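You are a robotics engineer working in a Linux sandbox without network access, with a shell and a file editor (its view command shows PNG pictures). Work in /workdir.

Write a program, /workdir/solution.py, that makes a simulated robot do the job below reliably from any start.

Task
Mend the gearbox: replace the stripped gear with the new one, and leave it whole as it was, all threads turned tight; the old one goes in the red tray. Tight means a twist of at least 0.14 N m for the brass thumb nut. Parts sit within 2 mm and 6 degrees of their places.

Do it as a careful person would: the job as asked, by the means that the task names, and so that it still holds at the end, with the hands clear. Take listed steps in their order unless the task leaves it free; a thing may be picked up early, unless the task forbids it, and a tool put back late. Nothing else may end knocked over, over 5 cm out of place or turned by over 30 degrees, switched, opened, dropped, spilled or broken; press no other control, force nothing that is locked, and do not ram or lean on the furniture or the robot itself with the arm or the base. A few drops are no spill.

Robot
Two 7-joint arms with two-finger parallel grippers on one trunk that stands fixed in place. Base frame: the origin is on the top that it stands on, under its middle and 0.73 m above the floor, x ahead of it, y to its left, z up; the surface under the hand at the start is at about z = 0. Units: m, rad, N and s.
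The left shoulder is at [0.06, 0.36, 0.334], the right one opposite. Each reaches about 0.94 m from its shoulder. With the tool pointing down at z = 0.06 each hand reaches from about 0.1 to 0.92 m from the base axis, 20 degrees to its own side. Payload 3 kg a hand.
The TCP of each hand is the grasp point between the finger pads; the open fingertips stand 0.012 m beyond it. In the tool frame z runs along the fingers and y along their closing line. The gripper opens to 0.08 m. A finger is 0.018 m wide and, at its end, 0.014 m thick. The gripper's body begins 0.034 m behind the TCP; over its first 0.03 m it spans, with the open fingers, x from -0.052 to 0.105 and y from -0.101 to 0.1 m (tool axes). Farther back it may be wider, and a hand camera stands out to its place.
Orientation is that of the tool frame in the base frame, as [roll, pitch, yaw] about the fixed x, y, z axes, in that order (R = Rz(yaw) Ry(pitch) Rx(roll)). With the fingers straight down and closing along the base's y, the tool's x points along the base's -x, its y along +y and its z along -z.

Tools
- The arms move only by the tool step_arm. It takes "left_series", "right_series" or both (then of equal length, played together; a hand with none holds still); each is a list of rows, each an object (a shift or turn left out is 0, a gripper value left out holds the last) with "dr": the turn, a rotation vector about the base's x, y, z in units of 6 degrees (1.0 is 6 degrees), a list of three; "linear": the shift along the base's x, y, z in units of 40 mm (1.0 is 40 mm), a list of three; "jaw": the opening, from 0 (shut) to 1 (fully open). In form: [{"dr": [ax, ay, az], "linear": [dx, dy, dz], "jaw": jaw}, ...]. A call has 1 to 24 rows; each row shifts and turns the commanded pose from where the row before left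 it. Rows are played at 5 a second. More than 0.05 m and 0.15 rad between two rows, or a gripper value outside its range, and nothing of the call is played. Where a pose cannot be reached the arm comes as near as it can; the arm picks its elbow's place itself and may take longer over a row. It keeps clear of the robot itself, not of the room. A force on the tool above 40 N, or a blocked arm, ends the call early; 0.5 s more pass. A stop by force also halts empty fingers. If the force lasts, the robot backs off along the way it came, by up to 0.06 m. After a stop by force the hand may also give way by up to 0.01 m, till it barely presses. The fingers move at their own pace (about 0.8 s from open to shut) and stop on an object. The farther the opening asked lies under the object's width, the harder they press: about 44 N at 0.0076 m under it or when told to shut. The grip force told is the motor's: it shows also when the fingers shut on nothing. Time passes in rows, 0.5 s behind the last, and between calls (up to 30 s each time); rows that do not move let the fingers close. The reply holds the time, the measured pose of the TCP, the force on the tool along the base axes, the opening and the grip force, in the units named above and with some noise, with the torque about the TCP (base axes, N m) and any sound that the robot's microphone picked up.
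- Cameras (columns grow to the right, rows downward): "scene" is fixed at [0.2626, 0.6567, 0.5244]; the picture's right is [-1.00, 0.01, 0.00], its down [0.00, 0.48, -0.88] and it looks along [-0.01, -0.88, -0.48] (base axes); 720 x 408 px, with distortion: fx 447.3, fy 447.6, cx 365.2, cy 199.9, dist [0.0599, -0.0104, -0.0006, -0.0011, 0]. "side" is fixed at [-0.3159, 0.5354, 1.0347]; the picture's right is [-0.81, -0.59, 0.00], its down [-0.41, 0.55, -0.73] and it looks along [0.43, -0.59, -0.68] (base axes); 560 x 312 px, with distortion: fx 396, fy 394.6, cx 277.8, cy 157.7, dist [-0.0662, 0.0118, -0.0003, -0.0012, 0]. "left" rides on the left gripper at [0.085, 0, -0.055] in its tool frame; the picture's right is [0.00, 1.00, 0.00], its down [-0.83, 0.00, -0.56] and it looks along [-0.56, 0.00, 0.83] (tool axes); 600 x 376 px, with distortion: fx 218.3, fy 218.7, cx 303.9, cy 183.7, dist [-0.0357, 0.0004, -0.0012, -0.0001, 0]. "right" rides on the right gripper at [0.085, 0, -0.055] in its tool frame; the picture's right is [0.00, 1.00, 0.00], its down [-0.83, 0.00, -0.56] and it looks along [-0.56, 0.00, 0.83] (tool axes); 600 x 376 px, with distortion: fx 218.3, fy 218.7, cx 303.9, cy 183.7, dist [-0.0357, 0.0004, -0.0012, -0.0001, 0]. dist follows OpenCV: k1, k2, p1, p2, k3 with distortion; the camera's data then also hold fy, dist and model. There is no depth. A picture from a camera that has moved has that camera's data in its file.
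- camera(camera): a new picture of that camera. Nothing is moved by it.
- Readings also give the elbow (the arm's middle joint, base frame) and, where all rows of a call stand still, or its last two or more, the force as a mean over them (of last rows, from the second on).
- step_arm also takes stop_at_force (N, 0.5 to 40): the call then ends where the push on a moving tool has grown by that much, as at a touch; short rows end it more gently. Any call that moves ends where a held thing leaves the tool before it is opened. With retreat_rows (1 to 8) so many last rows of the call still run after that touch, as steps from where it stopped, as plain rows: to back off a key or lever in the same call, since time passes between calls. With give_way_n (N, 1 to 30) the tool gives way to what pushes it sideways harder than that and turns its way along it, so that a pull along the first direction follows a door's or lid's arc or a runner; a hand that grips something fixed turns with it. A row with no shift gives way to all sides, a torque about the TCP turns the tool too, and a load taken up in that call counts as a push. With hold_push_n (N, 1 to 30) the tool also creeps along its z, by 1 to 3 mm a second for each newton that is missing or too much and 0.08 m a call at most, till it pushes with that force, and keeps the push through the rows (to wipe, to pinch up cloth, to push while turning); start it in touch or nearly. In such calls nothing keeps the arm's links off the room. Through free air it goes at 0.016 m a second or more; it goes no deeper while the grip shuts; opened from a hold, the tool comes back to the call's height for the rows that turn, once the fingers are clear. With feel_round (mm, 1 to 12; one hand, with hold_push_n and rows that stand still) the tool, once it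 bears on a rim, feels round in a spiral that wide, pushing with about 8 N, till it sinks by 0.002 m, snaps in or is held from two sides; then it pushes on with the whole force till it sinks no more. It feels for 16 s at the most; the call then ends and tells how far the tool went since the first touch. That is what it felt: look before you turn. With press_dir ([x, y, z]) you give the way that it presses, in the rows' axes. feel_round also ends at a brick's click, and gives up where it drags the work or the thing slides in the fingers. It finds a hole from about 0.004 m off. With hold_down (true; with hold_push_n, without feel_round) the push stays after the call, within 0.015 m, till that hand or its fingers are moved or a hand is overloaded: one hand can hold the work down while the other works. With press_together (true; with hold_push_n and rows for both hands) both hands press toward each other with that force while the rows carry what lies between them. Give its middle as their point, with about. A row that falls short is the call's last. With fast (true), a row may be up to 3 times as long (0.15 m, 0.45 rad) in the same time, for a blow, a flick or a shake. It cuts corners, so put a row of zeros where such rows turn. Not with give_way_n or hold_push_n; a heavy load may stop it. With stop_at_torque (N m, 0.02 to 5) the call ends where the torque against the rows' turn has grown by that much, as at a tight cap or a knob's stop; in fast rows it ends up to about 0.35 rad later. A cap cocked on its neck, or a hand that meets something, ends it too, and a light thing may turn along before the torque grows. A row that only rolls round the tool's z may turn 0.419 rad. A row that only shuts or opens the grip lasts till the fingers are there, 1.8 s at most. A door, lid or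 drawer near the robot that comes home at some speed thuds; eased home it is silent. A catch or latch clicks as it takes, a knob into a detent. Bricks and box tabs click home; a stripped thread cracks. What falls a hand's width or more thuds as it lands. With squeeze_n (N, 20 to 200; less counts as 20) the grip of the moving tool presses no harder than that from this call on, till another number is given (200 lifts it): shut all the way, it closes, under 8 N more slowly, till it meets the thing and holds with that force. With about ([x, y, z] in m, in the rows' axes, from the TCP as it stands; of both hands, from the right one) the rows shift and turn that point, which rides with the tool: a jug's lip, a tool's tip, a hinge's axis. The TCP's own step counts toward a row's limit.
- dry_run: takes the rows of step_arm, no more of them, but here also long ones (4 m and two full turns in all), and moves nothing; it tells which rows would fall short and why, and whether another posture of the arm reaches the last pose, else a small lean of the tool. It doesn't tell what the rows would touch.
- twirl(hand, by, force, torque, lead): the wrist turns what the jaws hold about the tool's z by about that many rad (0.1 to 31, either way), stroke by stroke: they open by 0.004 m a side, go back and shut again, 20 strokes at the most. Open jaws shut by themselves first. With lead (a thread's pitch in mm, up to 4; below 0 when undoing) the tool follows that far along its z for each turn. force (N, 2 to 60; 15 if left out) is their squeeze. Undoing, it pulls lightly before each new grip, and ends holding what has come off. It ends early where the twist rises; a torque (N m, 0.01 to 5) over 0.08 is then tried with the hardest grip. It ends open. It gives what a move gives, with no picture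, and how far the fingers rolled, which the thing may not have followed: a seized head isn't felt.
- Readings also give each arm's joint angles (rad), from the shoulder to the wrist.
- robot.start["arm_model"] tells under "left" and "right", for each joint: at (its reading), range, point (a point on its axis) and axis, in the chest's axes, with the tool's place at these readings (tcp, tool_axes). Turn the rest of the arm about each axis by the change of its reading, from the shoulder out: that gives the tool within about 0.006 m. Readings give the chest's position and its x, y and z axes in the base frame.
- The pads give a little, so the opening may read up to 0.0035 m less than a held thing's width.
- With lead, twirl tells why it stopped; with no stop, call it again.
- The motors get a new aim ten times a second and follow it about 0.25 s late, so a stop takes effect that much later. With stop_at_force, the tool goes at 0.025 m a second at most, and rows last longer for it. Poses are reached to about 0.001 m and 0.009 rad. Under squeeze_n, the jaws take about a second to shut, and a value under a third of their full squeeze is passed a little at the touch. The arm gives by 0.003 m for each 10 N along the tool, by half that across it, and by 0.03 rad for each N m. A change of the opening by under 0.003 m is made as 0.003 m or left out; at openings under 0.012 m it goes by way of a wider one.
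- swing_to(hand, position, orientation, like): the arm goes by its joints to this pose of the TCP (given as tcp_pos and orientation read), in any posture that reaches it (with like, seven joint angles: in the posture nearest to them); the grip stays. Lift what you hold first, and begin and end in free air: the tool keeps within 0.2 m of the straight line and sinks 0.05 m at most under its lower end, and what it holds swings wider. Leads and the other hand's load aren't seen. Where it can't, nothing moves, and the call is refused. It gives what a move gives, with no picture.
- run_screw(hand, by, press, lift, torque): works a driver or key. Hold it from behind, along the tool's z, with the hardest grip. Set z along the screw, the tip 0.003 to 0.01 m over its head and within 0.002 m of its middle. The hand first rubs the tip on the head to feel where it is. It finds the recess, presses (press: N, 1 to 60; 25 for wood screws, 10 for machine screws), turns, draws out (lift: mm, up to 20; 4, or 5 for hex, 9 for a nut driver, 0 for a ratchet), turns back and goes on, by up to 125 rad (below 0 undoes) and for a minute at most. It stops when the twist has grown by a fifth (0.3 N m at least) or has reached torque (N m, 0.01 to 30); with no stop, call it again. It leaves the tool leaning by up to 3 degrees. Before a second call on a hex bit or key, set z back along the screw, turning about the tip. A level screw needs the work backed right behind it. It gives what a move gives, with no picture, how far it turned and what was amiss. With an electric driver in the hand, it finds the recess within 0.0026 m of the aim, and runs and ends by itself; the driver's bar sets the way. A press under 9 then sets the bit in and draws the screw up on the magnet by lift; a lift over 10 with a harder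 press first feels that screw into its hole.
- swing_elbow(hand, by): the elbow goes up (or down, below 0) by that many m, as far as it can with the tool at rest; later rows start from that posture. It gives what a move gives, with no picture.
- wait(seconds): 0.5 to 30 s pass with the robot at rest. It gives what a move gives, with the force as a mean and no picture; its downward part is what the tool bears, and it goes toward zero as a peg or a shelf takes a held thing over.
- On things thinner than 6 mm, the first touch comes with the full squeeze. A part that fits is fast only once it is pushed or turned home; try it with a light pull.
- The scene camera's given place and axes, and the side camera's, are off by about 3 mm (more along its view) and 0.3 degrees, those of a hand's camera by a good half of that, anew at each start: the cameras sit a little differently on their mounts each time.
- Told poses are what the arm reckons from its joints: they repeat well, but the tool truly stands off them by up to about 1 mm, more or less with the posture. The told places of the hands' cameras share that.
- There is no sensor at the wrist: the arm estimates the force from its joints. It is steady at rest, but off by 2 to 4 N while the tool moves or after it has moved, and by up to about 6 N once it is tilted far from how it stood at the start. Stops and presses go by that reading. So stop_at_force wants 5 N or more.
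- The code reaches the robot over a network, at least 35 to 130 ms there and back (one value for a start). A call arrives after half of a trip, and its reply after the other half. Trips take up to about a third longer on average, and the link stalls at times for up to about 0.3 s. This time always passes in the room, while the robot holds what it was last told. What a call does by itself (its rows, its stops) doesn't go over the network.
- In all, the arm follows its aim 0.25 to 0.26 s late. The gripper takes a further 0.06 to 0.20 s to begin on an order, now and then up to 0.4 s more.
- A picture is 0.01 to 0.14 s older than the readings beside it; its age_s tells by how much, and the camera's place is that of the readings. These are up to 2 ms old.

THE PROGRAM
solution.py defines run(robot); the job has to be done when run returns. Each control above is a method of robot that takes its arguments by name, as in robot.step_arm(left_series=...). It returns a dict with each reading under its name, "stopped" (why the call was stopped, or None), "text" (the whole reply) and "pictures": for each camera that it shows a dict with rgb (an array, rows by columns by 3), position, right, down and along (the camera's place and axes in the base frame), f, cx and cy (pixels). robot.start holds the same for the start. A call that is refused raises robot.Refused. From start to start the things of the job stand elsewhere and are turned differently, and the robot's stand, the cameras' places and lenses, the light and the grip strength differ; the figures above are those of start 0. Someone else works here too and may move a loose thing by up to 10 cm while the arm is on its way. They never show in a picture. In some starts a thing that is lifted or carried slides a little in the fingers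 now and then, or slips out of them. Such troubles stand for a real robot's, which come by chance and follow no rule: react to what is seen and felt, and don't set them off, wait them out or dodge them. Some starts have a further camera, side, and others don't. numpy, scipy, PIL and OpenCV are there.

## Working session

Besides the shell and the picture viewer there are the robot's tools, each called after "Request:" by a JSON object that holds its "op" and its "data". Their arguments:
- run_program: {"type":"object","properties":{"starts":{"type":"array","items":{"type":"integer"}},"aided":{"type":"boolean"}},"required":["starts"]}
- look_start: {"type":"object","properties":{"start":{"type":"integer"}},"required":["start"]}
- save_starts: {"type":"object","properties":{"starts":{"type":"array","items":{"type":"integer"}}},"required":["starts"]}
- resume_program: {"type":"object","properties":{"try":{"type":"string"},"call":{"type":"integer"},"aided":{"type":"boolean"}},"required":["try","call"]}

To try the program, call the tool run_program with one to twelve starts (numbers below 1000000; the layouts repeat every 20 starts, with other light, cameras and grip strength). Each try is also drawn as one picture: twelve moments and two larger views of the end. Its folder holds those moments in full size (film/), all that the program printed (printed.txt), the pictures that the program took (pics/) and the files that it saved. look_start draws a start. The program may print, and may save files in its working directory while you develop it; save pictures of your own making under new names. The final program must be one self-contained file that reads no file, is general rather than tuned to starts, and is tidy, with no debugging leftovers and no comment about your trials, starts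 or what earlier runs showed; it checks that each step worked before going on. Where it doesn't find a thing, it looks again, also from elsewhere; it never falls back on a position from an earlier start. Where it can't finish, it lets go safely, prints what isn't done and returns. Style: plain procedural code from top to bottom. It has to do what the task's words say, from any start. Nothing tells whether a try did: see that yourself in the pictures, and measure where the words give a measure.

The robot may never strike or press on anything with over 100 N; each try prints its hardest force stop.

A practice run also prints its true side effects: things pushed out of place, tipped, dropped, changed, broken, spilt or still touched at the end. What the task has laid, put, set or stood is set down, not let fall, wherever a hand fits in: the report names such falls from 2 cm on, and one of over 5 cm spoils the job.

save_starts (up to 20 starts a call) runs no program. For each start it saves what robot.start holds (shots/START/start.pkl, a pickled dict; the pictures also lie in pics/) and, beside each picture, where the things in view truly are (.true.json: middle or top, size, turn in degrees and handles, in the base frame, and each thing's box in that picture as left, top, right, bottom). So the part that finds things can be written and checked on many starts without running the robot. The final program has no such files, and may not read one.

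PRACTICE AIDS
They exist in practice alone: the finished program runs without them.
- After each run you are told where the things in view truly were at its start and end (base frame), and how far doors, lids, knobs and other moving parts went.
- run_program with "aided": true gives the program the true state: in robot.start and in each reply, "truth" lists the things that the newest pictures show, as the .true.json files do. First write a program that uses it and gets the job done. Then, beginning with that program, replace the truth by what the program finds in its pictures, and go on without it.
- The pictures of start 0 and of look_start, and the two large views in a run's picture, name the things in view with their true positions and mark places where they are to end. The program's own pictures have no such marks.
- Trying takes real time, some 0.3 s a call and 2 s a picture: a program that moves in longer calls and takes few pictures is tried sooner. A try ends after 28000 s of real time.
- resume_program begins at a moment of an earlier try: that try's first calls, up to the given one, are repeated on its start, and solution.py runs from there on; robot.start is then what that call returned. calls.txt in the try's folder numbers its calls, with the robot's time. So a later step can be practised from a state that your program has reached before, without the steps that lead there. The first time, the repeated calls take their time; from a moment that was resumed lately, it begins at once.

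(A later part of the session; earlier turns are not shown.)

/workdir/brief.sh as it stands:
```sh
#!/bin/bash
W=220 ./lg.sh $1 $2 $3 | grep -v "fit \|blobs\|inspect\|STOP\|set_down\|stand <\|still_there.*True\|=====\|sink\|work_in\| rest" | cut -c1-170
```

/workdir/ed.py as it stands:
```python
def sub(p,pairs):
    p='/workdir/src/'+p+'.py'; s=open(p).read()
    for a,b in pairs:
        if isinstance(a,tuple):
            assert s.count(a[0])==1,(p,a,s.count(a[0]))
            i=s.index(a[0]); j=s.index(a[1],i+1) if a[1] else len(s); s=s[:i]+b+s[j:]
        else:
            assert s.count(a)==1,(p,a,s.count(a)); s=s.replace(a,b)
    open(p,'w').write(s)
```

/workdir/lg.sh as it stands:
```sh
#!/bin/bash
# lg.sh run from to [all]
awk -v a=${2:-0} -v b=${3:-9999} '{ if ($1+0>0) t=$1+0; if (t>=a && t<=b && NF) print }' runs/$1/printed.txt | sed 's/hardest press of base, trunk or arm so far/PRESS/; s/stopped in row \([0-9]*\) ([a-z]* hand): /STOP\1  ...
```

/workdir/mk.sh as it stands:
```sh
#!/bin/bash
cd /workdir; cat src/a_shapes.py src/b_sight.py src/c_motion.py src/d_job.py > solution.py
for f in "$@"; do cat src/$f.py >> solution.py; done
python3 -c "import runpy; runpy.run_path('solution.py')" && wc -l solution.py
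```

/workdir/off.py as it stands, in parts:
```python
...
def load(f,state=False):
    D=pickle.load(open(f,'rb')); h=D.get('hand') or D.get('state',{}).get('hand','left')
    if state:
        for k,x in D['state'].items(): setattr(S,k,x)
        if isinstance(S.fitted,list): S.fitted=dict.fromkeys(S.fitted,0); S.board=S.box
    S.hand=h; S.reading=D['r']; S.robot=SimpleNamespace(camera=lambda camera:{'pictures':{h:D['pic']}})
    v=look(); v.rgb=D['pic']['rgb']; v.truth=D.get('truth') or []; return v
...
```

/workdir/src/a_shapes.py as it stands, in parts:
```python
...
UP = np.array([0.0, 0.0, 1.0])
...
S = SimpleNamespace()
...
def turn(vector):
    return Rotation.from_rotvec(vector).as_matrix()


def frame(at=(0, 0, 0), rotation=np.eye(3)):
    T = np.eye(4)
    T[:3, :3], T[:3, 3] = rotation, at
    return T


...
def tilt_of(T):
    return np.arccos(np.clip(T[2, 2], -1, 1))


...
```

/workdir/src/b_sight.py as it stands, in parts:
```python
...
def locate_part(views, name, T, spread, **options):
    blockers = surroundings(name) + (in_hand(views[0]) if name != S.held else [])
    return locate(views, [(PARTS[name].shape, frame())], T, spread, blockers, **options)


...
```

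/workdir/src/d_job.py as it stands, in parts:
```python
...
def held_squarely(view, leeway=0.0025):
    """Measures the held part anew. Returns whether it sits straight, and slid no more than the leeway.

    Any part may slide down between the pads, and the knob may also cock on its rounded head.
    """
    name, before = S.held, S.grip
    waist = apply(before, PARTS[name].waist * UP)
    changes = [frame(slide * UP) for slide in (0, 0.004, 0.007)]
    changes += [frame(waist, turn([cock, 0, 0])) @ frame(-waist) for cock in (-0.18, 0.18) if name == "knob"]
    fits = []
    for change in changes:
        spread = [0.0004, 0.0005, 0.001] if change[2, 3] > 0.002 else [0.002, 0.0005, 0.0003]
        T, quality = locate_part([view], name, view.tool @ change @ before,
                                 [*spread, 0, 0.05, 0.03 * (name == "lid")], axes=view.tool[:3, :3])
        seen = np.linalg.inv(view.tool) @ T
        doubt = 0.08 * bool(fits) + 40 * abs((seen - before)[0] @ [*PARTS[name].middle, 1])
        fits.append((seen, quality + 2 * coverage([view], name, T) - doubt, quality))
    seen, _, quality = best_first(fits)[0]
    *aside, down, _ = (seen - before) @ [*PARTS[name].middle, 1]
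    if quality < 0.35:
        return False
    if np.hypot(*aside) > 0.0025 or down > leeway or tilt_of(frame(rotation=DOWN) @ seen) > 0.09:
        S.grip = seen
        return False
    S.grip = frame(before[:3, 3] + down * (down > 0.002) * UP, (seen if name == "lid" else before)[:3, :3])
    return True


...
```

Request:
{"op": "run_program", "data": {"starts": [2,5,6,11], "aided": true}}

```text
start 2: the program ran to its end; ended at 1046 s after 569 calls; force stops 0; side effects: none; picture: runs/049_start2/film.png
truly, at the start (base frame, m): gear middle [0.225, -0.21, 0.025], turned 159.0 degrees; gearbox lid middle [0.263, -0.114, 0.076], turned -90.0 degrees; brass thumb nut middle [0.309, -0.091, 0.076], turned -90.0 degrees; brass thumb nut middle [0.217, -0.143, 0.076], turned -90.0 degrees; swing knob middle [0.253, -0.103, 0.104], turned -90.0 degrees; scrap top [0.263, 0.152, 0.013], turned -90.0 degrees; yellow t-shirt middle [0.479, -0.503, 0.035], its own corners (two of the hem, then the upper outer ends) [[0.56, -0.508, 0.002], [0.484, -0.526, 0.001], [0.463, -0.405, 0.001], [0.54, -0.576, 0.003]], the middle of its top edge [0.387, -0.45, 0.002], 17% lying open; gearbox leaflet middle [0.521, -0.081, 0.133], turned -90.0 degrees; blue shorts middle [0.502, 0.283, 0.033], its own corners (two of the hem, then the upper outer ends) [[0.554, 0.274, 0.001], [0.549, 0.391, 0.001], [0.441, 0.405, 0.003], [0.414, 0.256, 0.003]], the middle of its top edge [0.486, 0.361, 0.001], 18% lying open; motor on its stand middle [0.26, -0.049, 0.061], turned -90.0 degrees; red tray middle [0.263, 0.152, 0.02], turned -90.0 degrees
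truly, at the end (base frame, m): gear middle [0.225, -0.21, 0.025], turned 159.0 degrees; gearbox lid middle [0.269, -0.281, 0.02], turned -106.0 degrees; brass thumb nut middle [0.293, -0.343, 0.016], turned 25.0 degrees; brass thumb nut middle [0.219, -0.249, 0.016], turned -83.0 degrees; swing knob middle [0.339, -0.239, 0.022], turned -35.0 degrees; scrap top [0.263, 0.152, 0.013], turned -90.0 degrees
ut[219, -249, 16] y-83.0 t0
1038.7 ...   fit <262.2 -268.5 9.3 y-0.284 t0.000> -> (<262.5 -268.7 9.5 y-0.285 t0.000> 0.8478) 
1038.7 .. still_there lid #97 -> True 
1038.7 RECOVERED lid {'knob': [342.0, -241.0], 'first nut': [293.0, -343.0], 'second nut': [219.0, -250.0], 'new gear': [225.0, -211.0], 'lid': [263.0, -269.0]}
The gearbox is mended, and the old gear is in the red tray.
1038.7  ===== empty_hand
1039.6  ===== w
1039.6  rest
1043.9 . swing True [1.04, 0.417, 0.241, 1.829, -0.141, 0.826, 0.14] -> [0.702, -0.463, 0.01, 2.548, 0.007, 1.051, 0.709]
1046.0 . swing True [0.702, -0.463, 0.01, 2.548, 0.007, 1.051, 0.709] -> [-0.073, -0.337, 0.056, 1.841, 0.023, 1.634, -0.021]

start 5: the program ran to its end; ended at 1383 s after 653 calls; force stops 0; side effects: none; picture: runs/049_start5/film.png
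truly, at the start (base frame, m): gear middle [0.247, -0.29, 0.025], turned -7.0 degrees; gearbox lid middle [0.263, -0.064, 0.076], turned -90.0 degrees; brass thumb nut middle [0.309, -0.041, 0.076], turned -90.0 degrees; brass thumb nut middle [0.217, -0.093, 0.076], turned -90.0 degrees; swing knob middle [0.253, -0.053, 0.104], turned -90.0 degrees; scrap top [0.263, 0.202, 0.013], turned -90.0 degrees; blue shorts middle [0.502, 0.333, 0.033], its own corners (two of the hem, then the upper outer ends) [[0.554, 0.324, 0.001], [0.549, 0.441, 0.001], [0.441, 0.456, 0.003], [0.414, 0.306, 0.003]], the middle of its top edge [0.485, 0.411, 0.001], 18% lying open; gearbox leaflet middle [0.479, -0.12, 0.133], turned -89.0 degrees; motor on its stand middle [0.26, 0.001, 0.061], turned -90.0 degrees; red tray middle [0.263, 0.202, 0.02], turned -90.0 degrees; yellow t-shirt middle [0.479, -0.453, 0.035], its own corners (two of the hem, then the upper outer ends) [[0.56, -0.457, 0.002], [0.484, -0.476, 0.001], [0.463, -0.355, 0.001], [0.54, -0.526, 0.003]], the middle of its top edge [0.388, -0.4, 0.002], 17% lying open; repair board middle [0.263, -0.058, 0.005], turned -90.0 degrees
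truly, at the end (base frame, m): gear middle [0.247, -0.291, 0.025], turned -7.0 degrees; gearbox lid middle [0.236, -0.185, 0.02], turned 80.0 degrees; brass thumb nut middle [0.322, -0.293, 0.016], turned -129.0 degrees; brass thumb nut middle [0.292, -0.353, 0.016], turned 24.0 degrees; swing knob middle [0.323, -0.218, 0.022], turned -37.0 degrees; stripped gear middle [0.253, -0.053, 0.067], turned -90.0 degrees; scrap top [0.263, 0.202, 0.013], turned -90.0 degrees
.6 ....   recognise lid [252.0, -304.0, 8.0] -> (<241.1 -308.6 37.6 y1.267 t0.031> 0.6418)
1371.6 ... inspect -> True cpu 3.5
1371.6 .. turns_up -> True cpu 3.5
1371.6 RECOVERED lid {'knob': [322.0, -218.0], 'first nut': [321.0, -292.0], 'second nut': [292.0, -353.0], 'new gear': [246.0, -290.0], 'lid': [244.0, -197.0]}
The gearbox is mended, and the old gear is in the red tray.
1371.6  ===== empty_hand
1376.4  ===== w
1376.4  rest
1381.3 . swing True [1.962, 0.346, -0.749, 2.028, 0.302, 0.874, 1.408] -> [0.689, -0.459, 0.023, 2.543, 0.012, 1.058, 0.702]
1383.4 . swing True [0.689, -0.459, 0.023, 2.543, 0.012, 1.058, 0.702] -> [-0.068, -0.333, 0.052, 1.838, 0.019, 1.639, -0.019]

start 6: the program ran to its end; ended at 1217 s after 588 calls; force stops 0; side effects: none; picture: runs/049_start6/film.png
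truly, at the start (base frame, m): gear middle [0.298, -0.208, 0.025], turned -139.0 degrees; gearbox lid middle [0.263, 0.036, 0.076], turned -90.0 degrees; brass thumb nut middle [0.309, 0.059, 0.076], turned -90.0 degrees; brass thumb nut middle [0.217, 0.007, 0.076], turned -90.0 degrees; swing knob middle [0.253, 0.047, 0.104], turned -90.0 degrees; scrap top [0.263, 0.302, 0.013], turned -90.0 degrees; blue shorts middle [0.502, 0.433, 0.033], its own corners (two of the hem, then the upper outer ends) [[0.554, 0.424, 0.001], [0.549, 0.541, 0.001], [0.441, 0.555, 0.003], [0.414, 0.406, 0.003]], the middle of its top edge [0.486, 0.511, 0.001], 18% lying open; gearbox leaflet middle [0.517, 0.083, 0.133], turned -93.0 degrees; red tray middle [0.263, 0.302, 0.02], turned -90.0 degrees; motor on its stand middle [0.26, 0.101, 0.061], turned -90.0 degrees; yellow t-shirt middle [0.479, -0.353, 0.035], its own corners (two of the hem, then the upper outer ends) [[0.56, -0.358, 0.002], [0.484, -0.376, 0.001], [0.463, -0.255, 0.001], [0.54, -0.426, 0.003]], the middle of its top edge [0.387, -0.3, 0.002], 17% lying open; repair board middle [0.263, 0.042, 0.005], turned -90.0 degrees
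truly, at the end (base frame, m): gear middle [0.298, -0.208, 0.025], turned -139.0 degrees; gearbox lid middle [0.206, -0.158, 0.02], turned 176.0 degrees; brass thumb nut middle [0.323, -0.104, 0.016], turned -121.0 degrees; brass thumb nut middle [0.277, -0.269, 0.016], turned 58.0 degrees; swing knob middle [0.262, -0.073, 0.022], turned 94.0 degrees; stripped gear middle [0.252, 0.047, 0.067], turned -90.0 degrees; scrap top [0.263, 0.302, 0.013], turned -90.0 degrees
06, -158, 20] y176.0 t0
1207.6 ...   fit <217.4 -148.0 9.0 y-1.651 t0.000> -> (<217.4 -148.4 8.9 y-1.645 t0.000> 0.7421) 
1207.6 .. still_there lid #113 -> True 
1207.6 RECOVERED lid {'knob': [261.0, -73.0], 'first nut': [324.0, -104.0], 'second nut': [277.0, -268.0], 'new gear': [298.0, -208.0], 'lid': [217.0, -148.0]}
The gearbox is mended, and the old gear is in the red tray.
1207.6  ===== empty_hand
1208.7  ===== w
1208.7  rest
1214.4 . swing True [1.114, 0.105, 0.155, 2.251, -0.009, 0.791, -1.332] -> [0.679, -0.459, 0.033, 2.543, 0.016, 1.058, 0.702]
1216.6 . swing True [0.679, -0.459, 0.033, 2.543, 0.016, 1.058, 0.702] -> [-0.066, -0.335, 0.051, 1.84, 0.017, 1.635, -0.017]

start 11: the program ran to its end; ended at 1275 s after 635 calls; force stops 0; side effects: none; picture: runs/049_start11/film.png
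truly, at the start (base frame, m): gear middle [0.324, -0.302, 0.025], turned -53.0 degrees; gearbox lid middle [0.263, -0.064, 0.076], turned -90.0 degrees; brass thumb nut middle [0.309, -0.041, 0.076], turned -90.0 degrees; brass thumb nut middle [0.217, -0.093, 0.076], turned -90.0 degrees; swing knob middle [0.253, -0.053, 0.104], turned -90.0 degrees; scrap top [0.263, 0.202, 0.013], turned -90.0 degrees; yellow t-shirt middle [0.479, -0.453, 0.035], its own corners (two of the hem, then the upper outer ends) [[0.56, -0.458, 0.002], [0.484, -0.476, 0.001], [0.463, -0.355, 0.001], [0.54, -0.526, 0.003]], the middle of its top edge [0.387, -0.4, 0.002], 17% lying open; gearbox leaflet middle [0.488, -0.069, 0.133], turned -90.0 degrees; blue shorts middle [0.502, 0.333, 0.033], its own corners (two of the hem, then the upper outer ends) [[0.554, 0.324, 0.001], [0.549, 0.441, 0.001], [0.441, 0.455, 0.003], [0.414, 0.306, 0.003]], the middle of its top edge [0.486, 0.411, 0.001], 18% lying open
truly, at the end (base frame, m): gear middle [0.297, -0.256, 0.025], turned -50.0 degrees; gearbox lid middle [0.23, -0.197, 0.02], turned -75.0 degrees; brass thumb nut middle [0.293, -0.322, 0.016], turned -148.0 degrees; brass thumb nut middle [0.233, -0.278, 0.016], turned 46.0 degrees; swing knob middle [0.338, -0.202, 0.022], turned -18.0 degrees; stripped gear middle [0.253, -0.052, 0.067], turned -90.0 degrees; scrap top [0.263, 0.203, 0.013], turned -90.0 degrees
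230, -197, 20] y-75.0 t0
1264.2 ...   fit <217.9 -187.6 8.8 y0.254 t0.000> -> (<218.1 -187.4 8.9 y0.254 t0.000> 0.9416) 
1264.2 .. still_there lid #106 -> True 
1264.2 RECOVERED lid {'knob': [338.0, -202.0], 'first nut': [234.0, -276.0], 'second nut': [294.0, -321.0], 'new gear': [298.0, -255.0], 'lid': [218.0, -187.0]}
The gearbox is mended, and the old gear is in the red tray.
1264.2  ===== empty_hand
1265.1  ===== w
1265.1  rest
1273.0 . swing True [0.723, 0.237, 0.583, 2.117, -0.178, 0.833, -3.164] -> [0.689, -0.459, 0.023, 2.545, 0.012, 1.054, 0.703]
1275.1 . swing True [0.689, -0.459, 0.023, 2.545, 0.012, 1.054, 0.703] -> [-0.077, -0.335, 0.058, 1.84, 0.023, 1.635, -0.021]
```

```bash
cd /workdir; for s in 2 5 6 11; do echo "== $s"; grep "TRAP\|Setback\|recount ->\|lower -> False\|turns_up -> False\|RECOVERED" runs/049_start$s/printed.txt | sed 's/ {.*//; s/ghost.*//; s/  */ /g; s/another part stands where.*/blocked/; s/ cpu.*//' | tr '\n' '|' | cut -c1-1500; echo; done
```

```text
== 2
 321.0 TRAP lid onto first nut [ 292. -389. 9.] local [ 42. -23. -0.] | 332.5 .. lower -> False | 436.5 .. recount -> True|Setback: blocked| 456.2 RECOVERED lid| 464.5 TRAP lid onto new gear [ 225. -210. 9.] local [ 1. -29. -0.] | 477.4 .. lower -> False | 589.9 .. recount -> True|Setback: blocked| 636.6 RECOVERED lid| 649.4 TRAP knob onto first nut [ 292. -388. 9.] local [ 4. -14. -0.] | 660.0 .. lower -> False | 707.6 .. recount -> True|Setback: blocked| 727.6 RECOVERED knob| 741.3 TRAP lid onto second nut [ 294. -210. 9.] local [-23. -37. -0.] | 760.5 RECOVERED lid| 779.1 TRAP first nut onto knob [ 339. -240. 9.] local [ -9. -13. -0.] | 790.4 .. lower -> False | 859.0 .. recount -> True|Setback: blocked| 889.3 RECOVERED first nut| 902.3 TRAP lid onto knob [ 339. -239. 9.] local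 [ 24. -20. -0.] | 917.2 .. lower -> False |1017.1 .. recount -> True|Setback: blocked|1038.7 RECOVERED lid|

== 5
 329.1 TRAP lid onto new gear [ 247. -290. 9.] local [30. 30. -0.] |Setback: the lid slipped out of the fingers.| 386.3 RECOVERED lid| 403.2 TRAP lid onto first nut [ 321. -294. 9.] local [-27. -11. -0.] | 527.5 RECOVERED lid| 542.0 TRAP knob onto lid [ 233. -218. 9.] local [-1. 0. 0.] | 555.6 .. lower -> False | 609.1 .. recount -> True|Setback: blocked| 681.6 RECOVERED knob|Setback: the lid is not where it was seen.| 737.4 TRAP lid onto knob [ 323. -218. 9.] local [ 23. -25. -0.] | 752.9 .. lower -> False | 851.0 .. recount -> True|Setback: blocked| 898.5 RECOVERED lid| 919.5 TRAP first nut onto new gear [ 245. -289. 9.] local [9. 7. 0.] | 932.1 .. lower -> False | 994.9 .. recount -> True|Setback: blocked|1024.3 RECOVERED first nut|1047.6 TRAP lid onto new gear [ 246. -290. 9.] local [ 25. -37. 0.] |1060.7 .. lower -> False |1172.0 .. recount -> True|Setback: blocked|1194.4 .. lower -> False |1318.8 .. recount -> False|1348.8 .. lower -> False |1371.6 RECOVERED lid|

== 6
 318.8 TRAP lid onto new gear [ 297. -208. 9.] local [-22. 30. 0.] | 333.8 .. lower -> False | 425.7 .. recount -> True|Setback: blocked| 442.5 .. lower -> False | 511.7 .. recount -> False| 526.2 .. lower -> False | 529.1 RECOVERED lid| 537.1 TRAP lid onto new gear [ 298. -207. 9.] local [33. 15. -0.] | 546.7 .. lower -> False | 643.5 .. recount -> True|Setback: blocked| 665.9 RECOVERED lid| 681.2 TRAP knob onto second nut [ 277. -268. 9.] local [-14. 2. -0.] | 696.8 .. lower -> False | 789.5 .. recount -> True|Setback: blocked| 823.5 RECOVERED knob|Setback: the lid is not where it was seen.| 867.4 TRAP lid onto knob [261. -74. 9.] local [ 1. 1. -0.] | 879.6 .. lower -> False | 941.7 ..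 recount -> True|Setback: blocked| 963.8 RECOVERED lid| 980.3 TRAP first nut onto knob [261. -74. 9.] local [-0. 1. -0.] | 996.0 .. lower -> False |1046.7 .. recount -> True|Setback: blocked|1073.9 RECOVERED first nut|1089.5 TRAP lid onto new gear [ 297. -207. 9.] local [30. -4. 0.] |1100.0 .. lower -> False |1172.9 .. recount -> True|Setback: blocked|1207.6 RECOVERED lid|

== 11
 320.1 TRAP lid onto first nut [ 293. -321. 9.] local [11. 10. -0.] | 331.3 .. lower -> False | 426.9 .. recount -> True|Setback: blocked| 445.8 RECOVERED lid| 462.7 TRAP lid onto new gear [ 299. -256. 9.] local [ -1. -43. -0.] | 473.0 .. lower -> False | 578.6 .. recount -> True|Setback: blocked| 604.2 RECOVERED lid| 630.6 TRAP knob onto second nut [ 234. -277. 9.] local [ 5. -14. 0.] | 640.0 .. lower -> False | 747.4 .. recount -> True|Setback: blocked| 774.8 RECOVERED knob| 799.5 TRAP lid onto first nut [ 233. -277. 9.] local [-14. -15. -1.] | 811.0 .. lower -> False | 903.4 .. recount -> True|Setback: blocked| 926.8 RECOVERED lid| 943.8 TRAP first nut onto second nut [ 294. -321. 9.] local [-14. 7. -0.] | 957.2 .. lower -> False |1049.7 .. recount -> True|Setback: blocked|1077.5 RECOVERED first nut|1098.2 TRAP lid onto new gear [ 298. -255. 9.] local [-10. 2. -0.] |1108.2 .. lower -> False |1241.1 .. recount -> True|Setback: blocked|1264.2 RECOVERED lid|
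```

```bash
cd /workdir; W=190 ./lg.sh 049_start6 318 530 | grep -v "recognise\|blobs\|inspect\|in_reach\|turns_up\|swing" | grep -v "^ *\(34[0-9]\|3[5-9][0-9]\|4[01][0-9]\|4[5-9][0-9]\|50[0-9]\)\." | head -50
```

```text
 318.8 look 19 <251.0 47.1 109.6 y-1.049 t0.004v> w 23.0 held lid <251.2 46.9 89.8 y-0.000 t0.000> lid[262, 35, 100] y-90.0 t0 old[252, 47, 67] y-90.0 t0
 318.8 . fit <251.2 46.9 89.8 y-0.000 t0.000> -> (<251.2 46.4 89.6 y0.008 t0.002> 0.8594) 
 318.8 . fit <251.2 46.9 85.8 y-0.000 t0.000> -> (<251.1 46.6 86.8 y0.006 t0.006> 0.3883) 
 318.8 . fit <251.2 46.9 82.8 y-0.000 t0.000> -> (<251.9 47.1 83.5 y-0.002 t0.015> 0.2468) 
 318.8 held_squarely #19 -> True 
 318.8 set_down
 318.8 TRAP lid onto new gear [ 297. -208. 9.] local [-22. 30. 0.] ghost [ 337. -271. 9.]
 318.8 . choose_spot -> <262.7 -193.1 29.0 y2.611 t0.004v> cpu 2.0
 329.2 . look 20 <262.8 -192.1 98.7 y2.613 t0.003v> w 23.0 held lid <262.6 -192.0 78.9 y-2.614 t0.003> lid[248, -188, 89] y120.0 t0
 329.2 .. fit <262.6 -192.0 78.9 y-2.614 t0.003> -> (<261.8 -192.4 78.8 y-2.613 t0.002> 0.8158) 
 329.2 .. fit <262.6 -192.0 74.9 y-2.614 t0.003> -> (<262.0 -192.4 75.9 y-2.613 t0.004> 0.3158) 
 329.2 .. fit <262.5 -192.0 71.9 y-2.614 t0.003> -> (<262.2 -191.9 73.5 y-2.642 t0.069> 0.2475) 
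 329.2 . held_squarely #20 -> True 
 329.2 .. fit <291.6 -103.6 9.0 y0.545 t0.000> -> (<291.6 -104.2 9.0 y0.543 t0.000> 0.7879) 
 329.2 . still_there knob #20 -> True 
 329.2 .. fit <336.8 -148.0 9.0 y-2.454 t0.000> -> (<336.7 -148.0 8.9 y-2.454 t0.000> 0.7971) 
 329.2 . still_there first nut #20 -> True 
 329.2 .. fit <276.7 -268.5 9.0 y2.558 t0.000> -> (<276.6 -268.3 8.9 y2.555 t0.000> 0.7971) 
 329.2 . still_there second nut #20 -> True 
 329.2 . stand <262.7 -193.1 29.0 y2.611 t0.004v>
 329.2 .. lower <262.7 -193.1 29.0 y2.611 t0.004v>
 333.8 ... play 17 <262.3 -193.4 47.6 y2.610 t0.004v> lag 0.0 F [-1.3, 1.4, 1.5] M 0.0 w 23.0 43.8 STOP8 force
 333.8 .. lower -> False 
 335.4 .. recount <262.7 -193.1 29.0 y2.611 t0.004v>
 425.7 ..... look 30 <219.5 -207.5 85.6 y-2.812 t0.003v> w 23.0 held lid <219.2 -207.6 65.8 y-1.754 t0.005> lid[209, -215, 71] y169.0 t24
 425.7 .. recount -> True cpu 19.3
Setback: another part stands where the lid was to go.
 425.7 set_down
 425.7 . choose_spot -> <217.6 -132.9 29.0 y-2.603 t0.001v> 
 437.6 . look 31 <216.8 -132.8 99.1 y-2.610 t0.004v> w 23.0 held lid <216.5 -132.9 79.3 y-1.552 t0.005> lid[208, -143, 84] y-179.0 t24
 437.6 .. fit <216.5 -132.9 79.3 y-1.552 t0.005> -> (<216.0 -133.6 79.4 y-1.533 t0.033> 0.1691) 
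 437.6 .. fit <216.5 -132.9 75.3 y-1.552 t0.005> -> (<216.5 -133.2 76.0 y-1.544 t0.094> 0.1865) 
 437.6 .. fit <216.5 -132.9 72.3 y-1.552 t0.005> -> (<216.5 -133.1 72.7 y-1.546 t0.030> 0.2005) 
 437.6 . held_squarely #31 -> False 
 437.6 .. fit <276.8 -268.7 9.0 y-0.023 t0.000> -> (<277.0 -267.8 9.0 y-0.021 t0.000> 0.8261) 
 437.6 . still_there second nut #31 -> True 
 437.6 .. fit <297.1 -207.4 9.0 y-0.039 t0.000> -> (<297.5 -207.8 9.1 y-0.041 t0.000> 0.5656) 
 437.6 . still_there new gear #31 -> True 
 437.6 . stand <217.6 -132.9 29.0 y-2.603 t0.001v>
 437.6 .. lower <217.6 -132.9 29.0 y-2.603 t0.001v>
 442.5 ... play 17 <217.8 -132.2 46.5 y-2.610 t0.004v> lag 0.0 F [2.3, 2.6, 0.5] M -0.21 w 23.0 44.2 STOP8 force
 442.5 .. lower -> False 
 443.9 .. recount <217.6 -132.9 29.0 y-2.603 t0.001v>
 511.7 ..... look 39 <281.0 -249.5 84.9 y-1.953 t0.000v> w 23.0 held lid <280.9 -249.7 65.1 y-0.895 t0.003> gear[298, -208, 25] y-139.0 t0 lid[280, -263, 71] y-141.0 t22 nut[277, -268, 16] y
 511.7 .. recount -> False cpu 14.3
 511.7 .. lower <217.6 -132.9 29.0 y-2.603 t0.001v>
 526.2 ... play 17 <218.2 -133.0 44.2 y-2.599 t0.002v> lag 0.0 F [1.0, 1.0, 0.5] M -0.05 w 23.0 43.7 STOP10 force
 526.2 .. lower -> False 
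 529.1 .. look 40 <218.0 -132.5 78.8 y-2.599 t0.002v> w 37.9 lid[212, -142, 20] y-175.0 t0
 529.1 ... fit <218.0 -133.1 9.0 y-1.545 t0.000> -> (<221.5 -131.2 8.9 y-1.484 t0.000> 0.8225) 
```

```bash
cd /workdir; W=190 ./lg.sh 049_start5 1047 1372 | grep -v "recognise\|blobs\|inspect\|in_reach\|turns_up\|swing" | awk '{t=$1+0; if (t<1066|| (t>1171&&t<1198) || t>1318) print}' | head -50; echo; ./brief.sh 049_start5 403 530 | grep -v "recognise\|turns_up\|swing" | head -30
```

```text
1047.6 TRAP lid onto new gear [ 246. -290. 9.] local [ 25. -37. 0.] ghost [ 217. -213. 9.]
1047.6 . choose_spot -> <232.4 -248.2 28.7 y-1.247 t0.006v> 
1055.7 . look 90 <232.2 -248.4 98.2 y-1.246 t0.008v> w 23.1 held lid <232.2 -248.2 78.4 y-0.279 t0.003> lid[239, -261, 89] y-106.0 t0
1055.7 .. fit <232.2 -248.2 78.4 y-0.279 t0.003> -> (<231.8 -248.0 78.4 y-0.279 t0.004> 0.8148) 
1055.7 .. fit <232.2 -248.1 74.4 y-0.279 t0.003> -> (<231.8 -248.3 75.1 y-0.278 t0.003> 0.4141) 
1055.7 .. fit <232.2 -248.1 71.4 y-0.279 t0.003> -> (<232.3 -248.4 72.6 y-0.289 t0.031> 0.2219) 
1055.7 . held_squarely #90 -> True 
1055.7 .. fit <321.9 -219.0 8.9 y0.007 t0.000> -> (<321.8 -217.9 8.9 y0.007 t0.000> 0.7019) 
1055.7 . still_there knob #90 -> True 
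1055.7 . stand <232.4 -248.2 28.8 y-1.247 t0.006v>
1055.7 .. lower <232.4 -248.2 28.8 y-1.247 t0.006v>
1060.7 ... play 17 <232.5 -249.3 41.7 y-1.246 t0.004v> lag 0.0 F [1.1, 0.7, 2.0] M 0.08 w 23.1 43.8 STOP10 force
1060.7 .. lower -> False 
1062.2 .. recount <232.4 -248.2 28.8 y-1.247 t0.006v>
1172.0 ..... look 98 <194.4 -252.1 84.9 y-2.086 t0.004v> w 23.1 held lid <194.4 -252.0 65.1 y-1.119 t0.007> lid[189, -266, 84] y-158.0 t28
1172.0 .. recount -> True cpu 36.7
Setback: another part stands where the lid was to go.
1172.0 set_down
1172.0 . choose_spot -> <247.2 -202.9 28.7 y2.026 t0.005v> 
1189.3 . look 99 <247.2 -201.9 99.4 y2.028 t0.007v> w 23.1 held lid <247.3 -202.1 79.6 y2.994 t0.003> lid[239, -190, 98] y78.0 t28
1189.3 .. fit <247.3 -202.1 79.6 y2.994 t0.003> -> (<246.6 -200.8 79.6 y2.994 t0.018> 0.2334) 
1189.3 .. fit <247.3 -202.1 75.6 y2.994 t0.003> -> (<247.1 -202.1 76.2 y2.997 t0.011> 0.1941) 
1189.3 .. fit <247.4 -202.1 72.6 y2.994 t0.003> -> (<247.2 -202.1 72.8 y3.001 t0.021> 0.2034) 
1189.3 . held_squarely #99 -> False 
1189.3 .. fit <322.4 -218.3 8.9 y-0.153 t0.000> -> (<322.5 -218.7 8.9 y-0.151 t0.000> 0.6314) 
1189.3 . still_there knob #99 -> True 
1189.3 .. fit <246.2 -290.8 8.9 y0.019 t0.000> -> (<246.5 -290.7 9.0 y0.020 t0.000> 0.5412) 
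1189.3 . still_there new gear #99 -> True 
1189.3 . stand <247.2 -202.9 28.7 y2.026 t0.005v>
1189.3 .. lower <247.2 -202.9 28.7 y2.026 t0.005v>
1194.4 ... play 17 <247.0 -202.5 41.7 y2.028 t0.007v> lag 0.0 F [1.9, 0.4, 1.9] M 0.02 w 23.1 43.8 STOP10 force
1194.4 .. lower -> False 
1195.8 .. recount <247.2 -202.9 28.7 y2.026 t0.005v>
1318.8 ..... look 107 <285.3 -310.3 86.3 y-0.484 t0.004v> w 23.1 held lid <285.3 -310.2 66.5 y0.483 t0.006> gear[247, -291, 25] y-7.0 t0 lid[299, -316, 82] y-66.0 t21
1318.8 .. recount -> False cpu 37.7
1318.8 .. lower <247.2 -202.9 28.7 y2.026 t0.005v>
1348.8 ... play 17 <246.6 -202.1 39.2 y2.023 t0.003v> lag 0.0 F [1.1, 0.5, 0.9] M 0.03 w 23.1 43.7 STOP11 force
1348.8 .. lower -> False 
1352.0 .. look 108 <246.1 -202.2 74.4 y2.023 t0.003v> w 38.1 lid[236, -185, 20] y80.0 t0
1352.0 ... fit <246.7 -202.3 8.9 y2.992 t0.000> -> (<246.1 -199.2 8.9 y3.026 t0.000> 0.3127) 
1352.0 .. still_there lid #108 -> False 
1366.2 .... look 109 <246.8 -202.4 84.0 y-1.236 t0.003v> w 79.7 lid[236, -185, 20] y80.0 t0
1371.6 .... look 110 <246.6 -201.8 85.0 y0.363 t0.003v> w 79.7 lid[236, -185, 20] y80.0 t0
1371.6 RECOVERED lid {'knob': [322.0, -218.0], 'first nut': [321.0, -292.0], 'second nut': [292.0, -353.0], 'new gear': [246.0, -290.0], 'lid': [244.0, -197.0]}
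The gearbox is mended, and the old gear is in the red tray.
1371.6 ===== empty_hand

 403.2 look 28 <231.4 -202.7 48.8 y-0.884 t0.005v> w 23.0 held lid <231.6 -203.0 28.6 y-1.329 t0.002> lid[224, -216, 39] y-166.0 t0
 403.2 held_squarely #28 -> True 
 403.2 TRAP lid onto first nut [ 321. -294. 9.] local [-27. -11. -0.] ghost [ 335. -345. 9.]
 403.2 . choose_spot -> <292.8 -293.0 29.3 y-3.126 t0.001v> cpu 1.4
 412.9 . look 29 <292.5 -292.7 98.9 y-3.123 t0.002v> w 23.0 held lid <292.1 -292.7 78.7 y2.715 t0.002> lid[288, -279, 90] y66.0 t0
 412.9 . held_squarely #29 -> True 
 412.9 . still_there new gear #29 -> False 
 423.7 ... look 30 <290.0 -350.6 84.7 y0.301 t0.002v> w 23.0 held lid <290.4 -350.5 64.5 y-0.144 t0.004> lid[299, -363, 76] y-98.0 t0 nut[292, -353, 16] y24.0 t0
 432.9 ... look 31 <259.3 -406.8 84.8 y-1.304 t0.004v> w 22.5 held lid <259.5 -407.2 64.6 y-1.748 t0.008> lid[248, -416, 76] y175.0 t0
 454.9 .. look 32 <359.8 -39.6 299.7 y-0.002 t0.450v> w 22.5 held lid <351.4 -39.6 281.3 y-0.447 t0.445> lid[361, -54, 288] y-109.0 t26
 456.3 .. look 33 <359.7 -140.6 299.7 y-0.004 t0.450v> w 22.5 held lid <351.3 -140.5 281.3 y-0.450 t0.445> lid[360, -154, 288] y-109.0 t26
 482.9 ... look 34 <234.1 -244.3 84.6 y1.806 t0.002v> w 22.5 held lid <234.0 -243.9 64.4 y1.361 t0.004> lid[246, -235, 73] y-4.0 t1
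 498.4 ... look 35 <291.7 -292.7 86.1 y-0.082 t0.003v> w 22.5 held lid <292.1 -292.7 65.9 y-0.526 t0.004> lid[297, -307, 73] y-111.0 t3
 498.4 . choose_spot -> <232.5 -217.8 29.3 y-2.344 t0.005v> 
 518.8 . look 36 <232.1 -217.7 99.7 y-2.346 t0.004v> w 22.5 held lid <231.8 -218.0 79.5 y-2.790 t0.003> lid[218, -213, 86] y119.0 t3
 518.8 . held_squarely #36 -> False 
 518.8 .. lower <232.5 -217.8 29.3 y-2.344 t0.005v>
 524.5 .. lower -> True 
 527.5 .. look 37 <232.4 -217.3 67.3 y-2.346 t0.004v> w 38.4 lid[219, -213, 20] y119.0 t0
 527.5 RECOVERED lid {'knob': [321.0, -218.0], 'second nut': [292.0, -353.0], 'first nut': [335.0, -345.0], 'new gear': [246.0, -290.0], 'lid': [233.0, -218.0]}
 527.5 pick knob left
 527.5 . choose_grasp knob left -> <321.5 -218.1 26.8 y-0.361 t0.000v> 
```

```bash
cd /workdir; cat > /tmp/e6.py <<'E'
exec(open('/workdir/ed.py').read())
sub('d_job',[
('''    Any part may slide down between the pads, and the knob may also cock on its rounded head.
''','''    Any part may slide down between the pads; the knob may also cock on its rounded head, and the lid
    may swing about its boss.
'''),
('''    changes = [frame(slide * UP) for slide in (0, 0.004, 0.007)]
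    changes += [frame(waist, turn([cock, 0, 0])) @ frame(-waist) for cock in (-0.18, 0.18) if name == "knob"]
''','''    cocks = {"knob": [(0.18, 0, 0)], "lid": [(0, 0.15, 0), (0, 0.3, 0), (0, 0.45, 0)]}.get(name, [])
    changes = [frame(slide * UP) for slide in (0, 0.004, 0.007)]
    changes += [frame(waist, turn(side * np.array(c))) @ frame(-waist) for c in cocks for side in (1, -1)]
'''),
])
E
python3 /tmp/e6.py; cat > /tmp/h16.py <<'E'
exec(open('/workdir/off.py').read())
import re
for d in sorted(glob.glob('/workdir/runs/049_start*')+glob.glob('/workdir/runs/034_start2*')):
    for n in re.findall(r'held_squarely #(\d+)',open(d+'/printed.txt').read()):
        v=load(d+'/v%03d.pkl'%int(n),True)
        if S.held!='lid': continue
        tr=[t for t in v.truth if t['name']=='gearbox lid']
        b=tilt_of(v.tool@S.grip); r=held_squarely(v); T=v.tool@S.grip; q=locate_part([v],'lid',T,[0.0005]*3+[0.01]*3)[1]
        if not r or tr and (tr[0].get('tilt') or 0)>3: print(d[-8:],n,r,'before %d now %d true'%(np.degrees(b),np.degrees(tilt_of(T))),tr and tr[0].get('tilt'),'q %.2f'%q)
        else: print('.',end='')
E
python3 /tmp/h16.py; W=200 ./lg.sh 049_start6 789 867 | grep  "lid" | grep -v "recognise\|blobs" | head -20
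```

```text
................................9_start2 30 True before 0 now 3 true 4 q 0.81
..9_start2 46 False before 0 now 7 true 8 q 0.81
9_start2 50 False before 0 now 0 true 0 q 0.85
...9_start2 85 True before 0 now 4 true 4 q 0.86
9_start2 96 False before 0 now 1 true 1 q 0.81
....9_start5 36 False before 0 now 0 true 3 q 0.16
.9_start5 60 False before 0 now 1 true 3 q 0.72
...9_start5 99 False before 0 now 28 true 28 q 0.86
..9_start6 31 False before 0 now 23 true 24 q 0.92
......... 814.6 . still_there lid #71 -> True 
 823.5 RECOVERED knob {'first nut': [337.0, -148.0], 'second nut': [277.0, -268.0], 'lid': [218.0, -149.0], 'new gear': [297.0, -208.0], 'knob': [261.0, -74.0]}
 823.5 ===== trap 4 lid
 823.5 pick lid left
 823.5 . choose_grasp lid left -> <217.5 -149.0 28.8 y-2.841 t0.000v> 
 830.4 . still_there lid #73 -> False 
Setback: the lid is not where it was seen.
 830.4 turns_up lid ()
 830.4 . inspect lid [217.5, -149.0, 8.8]
 843.1 pick lid left
 850.8 . choose_grasp lid left -> <238.1 -213.6 29.0 y-2.840 t0.000v> 
 860.7 . look 76 <238.0 -213.5 89.0 y-2.838 t0.003v> w 38.4 lid[226, -222, 20] y169.0 t0
 860.7 . still_there lid #76 -> True 
 864.8 . look 77 <237.9 -213.9 29.4 y-2.840 t0.002v> w 38.4 gear[298, -208, 25] y-139.0 t0 lid[226, -222, 20] y169.0 t0 nut[277, -268, 16] y58.0 t0
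 864.8 . still_there lid #77 -> True 
```

```bash
cd /workdir; ./mk.sh x_toss_old z_debug; cp -r src bak/src_050
```

```text
1829 solution.py
```

Request:
{"op": "run_program", "data": {"starts": [50,52,60,63], "aided": true}}

```text
start 50: the program ran to its end; ended at 603 s after 336 calls; force stops 0; side effects: gb worn was dropped, not set down; picture: runs/050_start50/film.png
truly, at the start (base frame, m): gear middle [0.262, -0.225, 0.025], turned 142.0 degrees; gearbox lid middle [0.263, -0.064, 0.076], turned -90.0 degrees; brass thumb nut middle [0.309, -0.041, 0.076], turned -90.0 degrees; brass thumb nut middle [0.217, -0.093, 0.076], turned -90.0 degrees; swing knob middle [0.253, -0.053, 0.104], turned -90.0 degrees; scrap top [0.263, 0.202, 0.013], turned -90.0 degrees; gearbox leaflet middle [0.494, -0.054, 0.133], turned -95.0 degrees; yellow t-shirt middle [0.479, -0.453, 0.035], its own corners (two of the hem, then the upper outer ends) [[0.56, -0.457, 0.002], [0.484, -0.476, 0.001], [0.463, -0.355, 0.001], [0.54, -0.526, 0.003]], the middle of its top edge [0.388, -0.4, 0.002], 17% lying open; motor on its stand middle [0.26, 0.001, 0.061], turned -90.0 degrees
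truly, at the end (base frame, m): gear middle [0.262, -0.225, 0.025], turned 142.0 degrees; gearbox lid middle [0.284, -0.32, 0.02], turned -163.0 degrees; brass thumb nut middle [0.203, -0.188, 0.016], turned 0.0 degrees; brass thumb nut middle [0.263, -0.158, 0.016], turned -99.0 degrees; swing knob middle [0.324, -0.188, 0.022], turned -43.0 degrees; stripped gear middle [0.241, 0.137, 0.025], turned 179.0 degrees; scrap top [0.263, 0.203, 0.013], turned -90.0 degrees
ear right
 593.2 .. rest
 597.0 ... swing True [1.304, 0.087, -0.082, 2.274, 0.005, 0.775, 0.414] -> [0.689, -0.463, 0.023, 2.546, 0.01, 1.054, 0.707]
 599.0 ... swing True [0.689, -0.463, 0.023, 2.546, 0.01, 1.054, 0.707] -> [-0.072, -0.337, 0.056, 1.843, 0.019, 1.632, -0.017]
Setback: neither hand can get at the old gear.
GAVE UP ('#0',)
Not done: toss; toss; toss; toss.
 599.0  ===== empty_hand
 600.2  ===== w
 600.2  rest
 602.5 . swing True [-0.021, -0.335, 0.017, 1.841, 0.007, 1.634, -0.002] -> [-0.021, -0.335, 0.017, 1.841, 0.007, 1.634, -0.002]
 603.2 . swing True [-0.021, -0.335, 0.017, 1.841, 0.007, 1.634, -0.002] -> [-0.021, -0.335, 0.017, 1.841, 0.007, 1.634, -0.002]

start 52: the program ran to its end; ended at 847 s after 451 calls; force stops 0; side effects: gb worn was dropped, not set down; picture: runs/050_start52/film.png
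truly, at the start (base frame, m): gear middle [0.26, -0.207, 0.025], turned -97.0 degrees; gearbox lid middle [0.263, 0.036, 0.076], turned -90.0 degrees; brass thumb nut middle [0.309, 0.059, 0.076], turned -90.0 degrees; brass thumb nut middle [0.217, 0.007, 0.076], turned -90.0 degrees; swing knob middle [0.253, 0.047, 0.104], turned -90.0 degrees; scrap top [0.263, 0.302, 0.013], turned -90.0 degrees; gearbox leaflet middle [0.509, 0.014, 0.133], turned -95.0 degrees; yellow t-shirt middle [0.479, -0.353, 0.035], its own corners (two of the hem, then the upper outer ends) [[0.56, -0.357, 0.002], [0.484, -0.376, 0.001], [0.463, -0.255, 0.001], [0.54, -0.426, 0.003]], the middle of its top edge [0.388, -0.3, 0.002], 17% lying open; blue shorts middle [0.502, 0.433, 0.033], its own corners (two of the hem, then the upper outer ends) [[0.554, 0.424, 0.001], [0.549, 0.541, 0.001], [0.441, 0.556, 0.003], [0.414, 0.406, 0.003]], the middle of its top edge [0.485, 0.511, 0.001], 18% lying open
truly, at the end (base frame, m): gear middle [0.26, -0.207, 0.025], turned -97.0 degrees; gearbox lid middle [0.231, -0.114, 0.02], turned -81.0 degrees; brass thumb nut middle [0.338, -0.072, 0.016], turned 136.0 degrees; brass thumb nut middle [0.337, -0.208, 0.016], turned 160.0 degrees; swing knob middle [0.309, -0.148, 0.022], turned -53.0 degrees; stripped gear middle [0.253, 0.22, 0.02], turned -130.0 degrees; scrap top [0.263, 0.303, 0.013], turned -90.0 degrees
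u 15.0
 821.7  pick old gear right
 837.8 .. rest
 841.4 ... swing True [1.346, 0.29, -0.077, 1.984, 0.028, 0.866, 1.196] -> [0.698, -0.459, 0.014, 2.545, 0.012, 1.054, 0.705]
 843.5 ... swing True [0.698, -0.459, 0.014, 2.545, 0.012, 1.054, 0.705] -> [-0.07, -0.335, 0.052, 1.84, 0.023, 1.637, -0.017]
Setback: neither hand can get at the old gear.
GAVE UP ('#2',)
Not done: toss; toss.
 843.5  ===== empty_hand
 844.4  ===== w
 844.4  rest
 846.7 . swing True [0.002, -0.337, -0.002, 1.841, 0.0, 1.635, 0.003] -> [0.002, -0.337, -0.002, 1.841, 0.0, 1.635, 0.003]
 847.4 . swing True [0.002, -0.337, -0.002, 1.841, 0.0, 1.635, 0.003] -> [0.002, -0.337, -0.002, 1.841, 0.0, 1.635, 0.003]

start 60: the program ran to its end; ended at 589 s after 399 calls; force stops 0; side effects: none; picture: runs/050_start60/film.png
truly, at the start (base frame, m): gear middle [0.239, -0.315, 0.025], turned 171.0 degrees; gearbox lid middle [0.263, -0.114, 0.076], turned -90.0 degrees; brass thumb nut middle [0.309, -0.091, 0.076], turned -90.0 degrees; brass thumb nut middle [0.217, -0.143, 0.076], turned -90.0 degrees; swing knob middle [0.253, -0.103, 0.104], turned -90.0 degrees; scrap top [0.263, 0.152, 0.013], turned -90.0 degrees; gearbox leaflet middle [0.476, -0.083, 0.133], turned -90.0 degrees; yellow t-shirt middle [0.479, -0.503, 0.035], its own corners (two of the hem, then the upper outer ends) [[0.56, -0.507, 0.002], [0.484, -0.526, 0.001], [0.463, -0.405, 0.001], [0.54, -0.576, 0.003]], the middle of its top edge [0.388, -0.45, 0.002], 17% lying open; motor on its stand middle [0.26, -0.049, 0.061], turned -90.0 degrees; blue shorts middle [0.502, 0.283, 0.033], its own corners (two of the hem, then the upper outer ends) [[0.554, 0.274, 0.001], [0.549, 0.391, 0.001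], [0.441, 0.406, 0.003], [0.414, 0.256, 0.003]], the middle of its top edge [0.485, 0.361, 0.001], 18% lying open; red tray middle [0.263, 0.152, 0.02], turned -90.0 degrees; repair board middle [0.263, -0.108, 0.005], turned -90.0 degrees
truly, at the end (base frame, m): gear middle [0.239, -0.315, 0.025], turned 171.0 degrees; gearbox lid middle [0.322, -0.266, 0.02], turned -32.0 degrees; brass thumb nut middle [0.294, -0.373, 0.016], turned 50.0 degrees; brass thumb nut middle [0.189, -0.239, 0.016], turned 3.0 degrees; swing knob middle [0.249, -0.225, 0.022], turned 85.0 degrees; stripped gear middle [0.257, 0.009, 0.111], turned -51.0 degrees; scrap top [0.263, 0.152, 0.013], turned -90.0 degrees
 y-2.771 t0.000v> -> False 
 581.0 .. in_reach <51.2 -28.1 29.1 y-1.397 t0.000v> -> False 
 581.0 .. in_reach <54.5 -28.9 27.8 y-0.218 t0.750v> -> False 
 581.0 .. in_reach <51.2 -28.1 29.1 y-1.004 t0.000v> -> False 
 581.0 .. in_reach <49.7 -28.1 28.9 y3.120 t0.300v> -> False 
Setback: neither hand can get at the old gear.
GAVE UP ('#0',)
Not done: toss; toss; toss; toss.
 581.0  ===== empty_hand
 585.6  ===== w
 585.6  rest
 588.2 . swing True [-0.068, -0.332, 0.054, 1.836, 0.016, 1.639, -0.014] -> [-0.023, -0.333, 0.017, 1.838, 0.003, 1.637, -0.003]
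 589.0 . swing True [-0.023, -0.333, 0.017, 1.838, 0.003, 1.637, -0.003] -> [-0.023, -0.333, 0.019, 1.838, 0.003, 1.637, -0.003]

start 63: the program ran to its end; ended at 1349 s after 865 calls; force stops 0; side effects: gb worn was dropped, not set down; picture: runs/050_start63/film.png
truly, at the start (base frame, m): gear middle [0.261, -0.196, 0.025], turned 121.0 degrees; gearbox lid middle [0.263, -0.064, 0.076], turned -90.0 degrees; brass thumb nut middle [0.309, -0.041, 0.076], turned -90.0 degrees; brass thumb nut middle [0.217, -0.093, 0.076], turned -90.0 degrees; swing knob middle [0.253, -0.053, 0.104], turned -90.0 degrees; scrap top [0.263, 0.202, 0.013], turned -90.0 degrees; gearbox leaflet middle [0.518, -0.013, 0.133], turned -88.0 degrees; yellow t-shirt middle [0.479, -0.453, 0.035], its own corners (two of the hem, then the upper outer ends) [[0.56, -0.457, 0.002], [0.484, -0.476, 0.001], [0.463, -0.355, 0.001], [0.54, -0.526, 0.003]], the middle of its top edge [0.388, -0.4, 0.002], 17% lying open; motor on its stand middle [0.26, 0.001, 0.061], turned -90.0 degrees; blue shorts middle [0.502, 0.333, 0.033], its own corners (two of the hem, then the upper outer ends) [[0.554, 0.324, 0.001], [0.549, 0.441, 0.001], [0.441, 0.456, 0.003], [0.414, 0.306, 0.003]], the middle of its top edge [0.485, 0.411, 0.001], 18% lying open
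truly, at the end (base frame, m): gear middle [0.262, -0.196, 0.025], turned 121.0 degrees; gearbox lid middle [0.287, -0.29, 0.02], turned -99.0 degrees; brass thumb nut middle [0.189, -0.172, 0.016], turned 174.0 degrees; brass thumb nut middle [0.294, -0.369, 0.016], turned 72.0 degrees; swing knob middle [0.339, -0.203, 0.022], turned -27.0 degrees; stripped gear middle [0.034, 0.073, 0.011], turned -36.0 degrees; scrap top [0.263, 0.202, 0.013], turned -90.0 degrees
 68.3 y1.639 t1.600> 0.7579)
1331.2 ..   recognise old gear [360.0, 212.0, 24.0] -> (<362.6 221.2 25.6 y-1.633 t1.248v> 0.6611)
1331.2 ..   recognise old gear [316.0, 108.0, 24.0] -> (<312.3 112.2 123.6 y-3.141 t0.004v> 0.4628)
1331.2 . inspect -> False cpu 8.6
1331.2  turns_up -> False cpu 210.5
Setback: the old gear was not found.
GAVE UP ('#0',)
Not done: toss; toss; toss; toss.
1331.2  ===== empty_hand
1340.9  ===== w
1340.9  rest
1346.6 . swing True [1.096, 0.253, 0.145, 2.044, -0.045, 0.845, -1.559] -> [0.675, -0.461, 0.037, 2.546, 0.019, 1.051, 0.7]
1348.7 . swing True [0.675, -0.461, 0.037, 2.546, 0.019, 1.051, 0.7] -> [-0.072, -0.333, 0.054, 1.838, 0.021, 1.639, -0.021]
```

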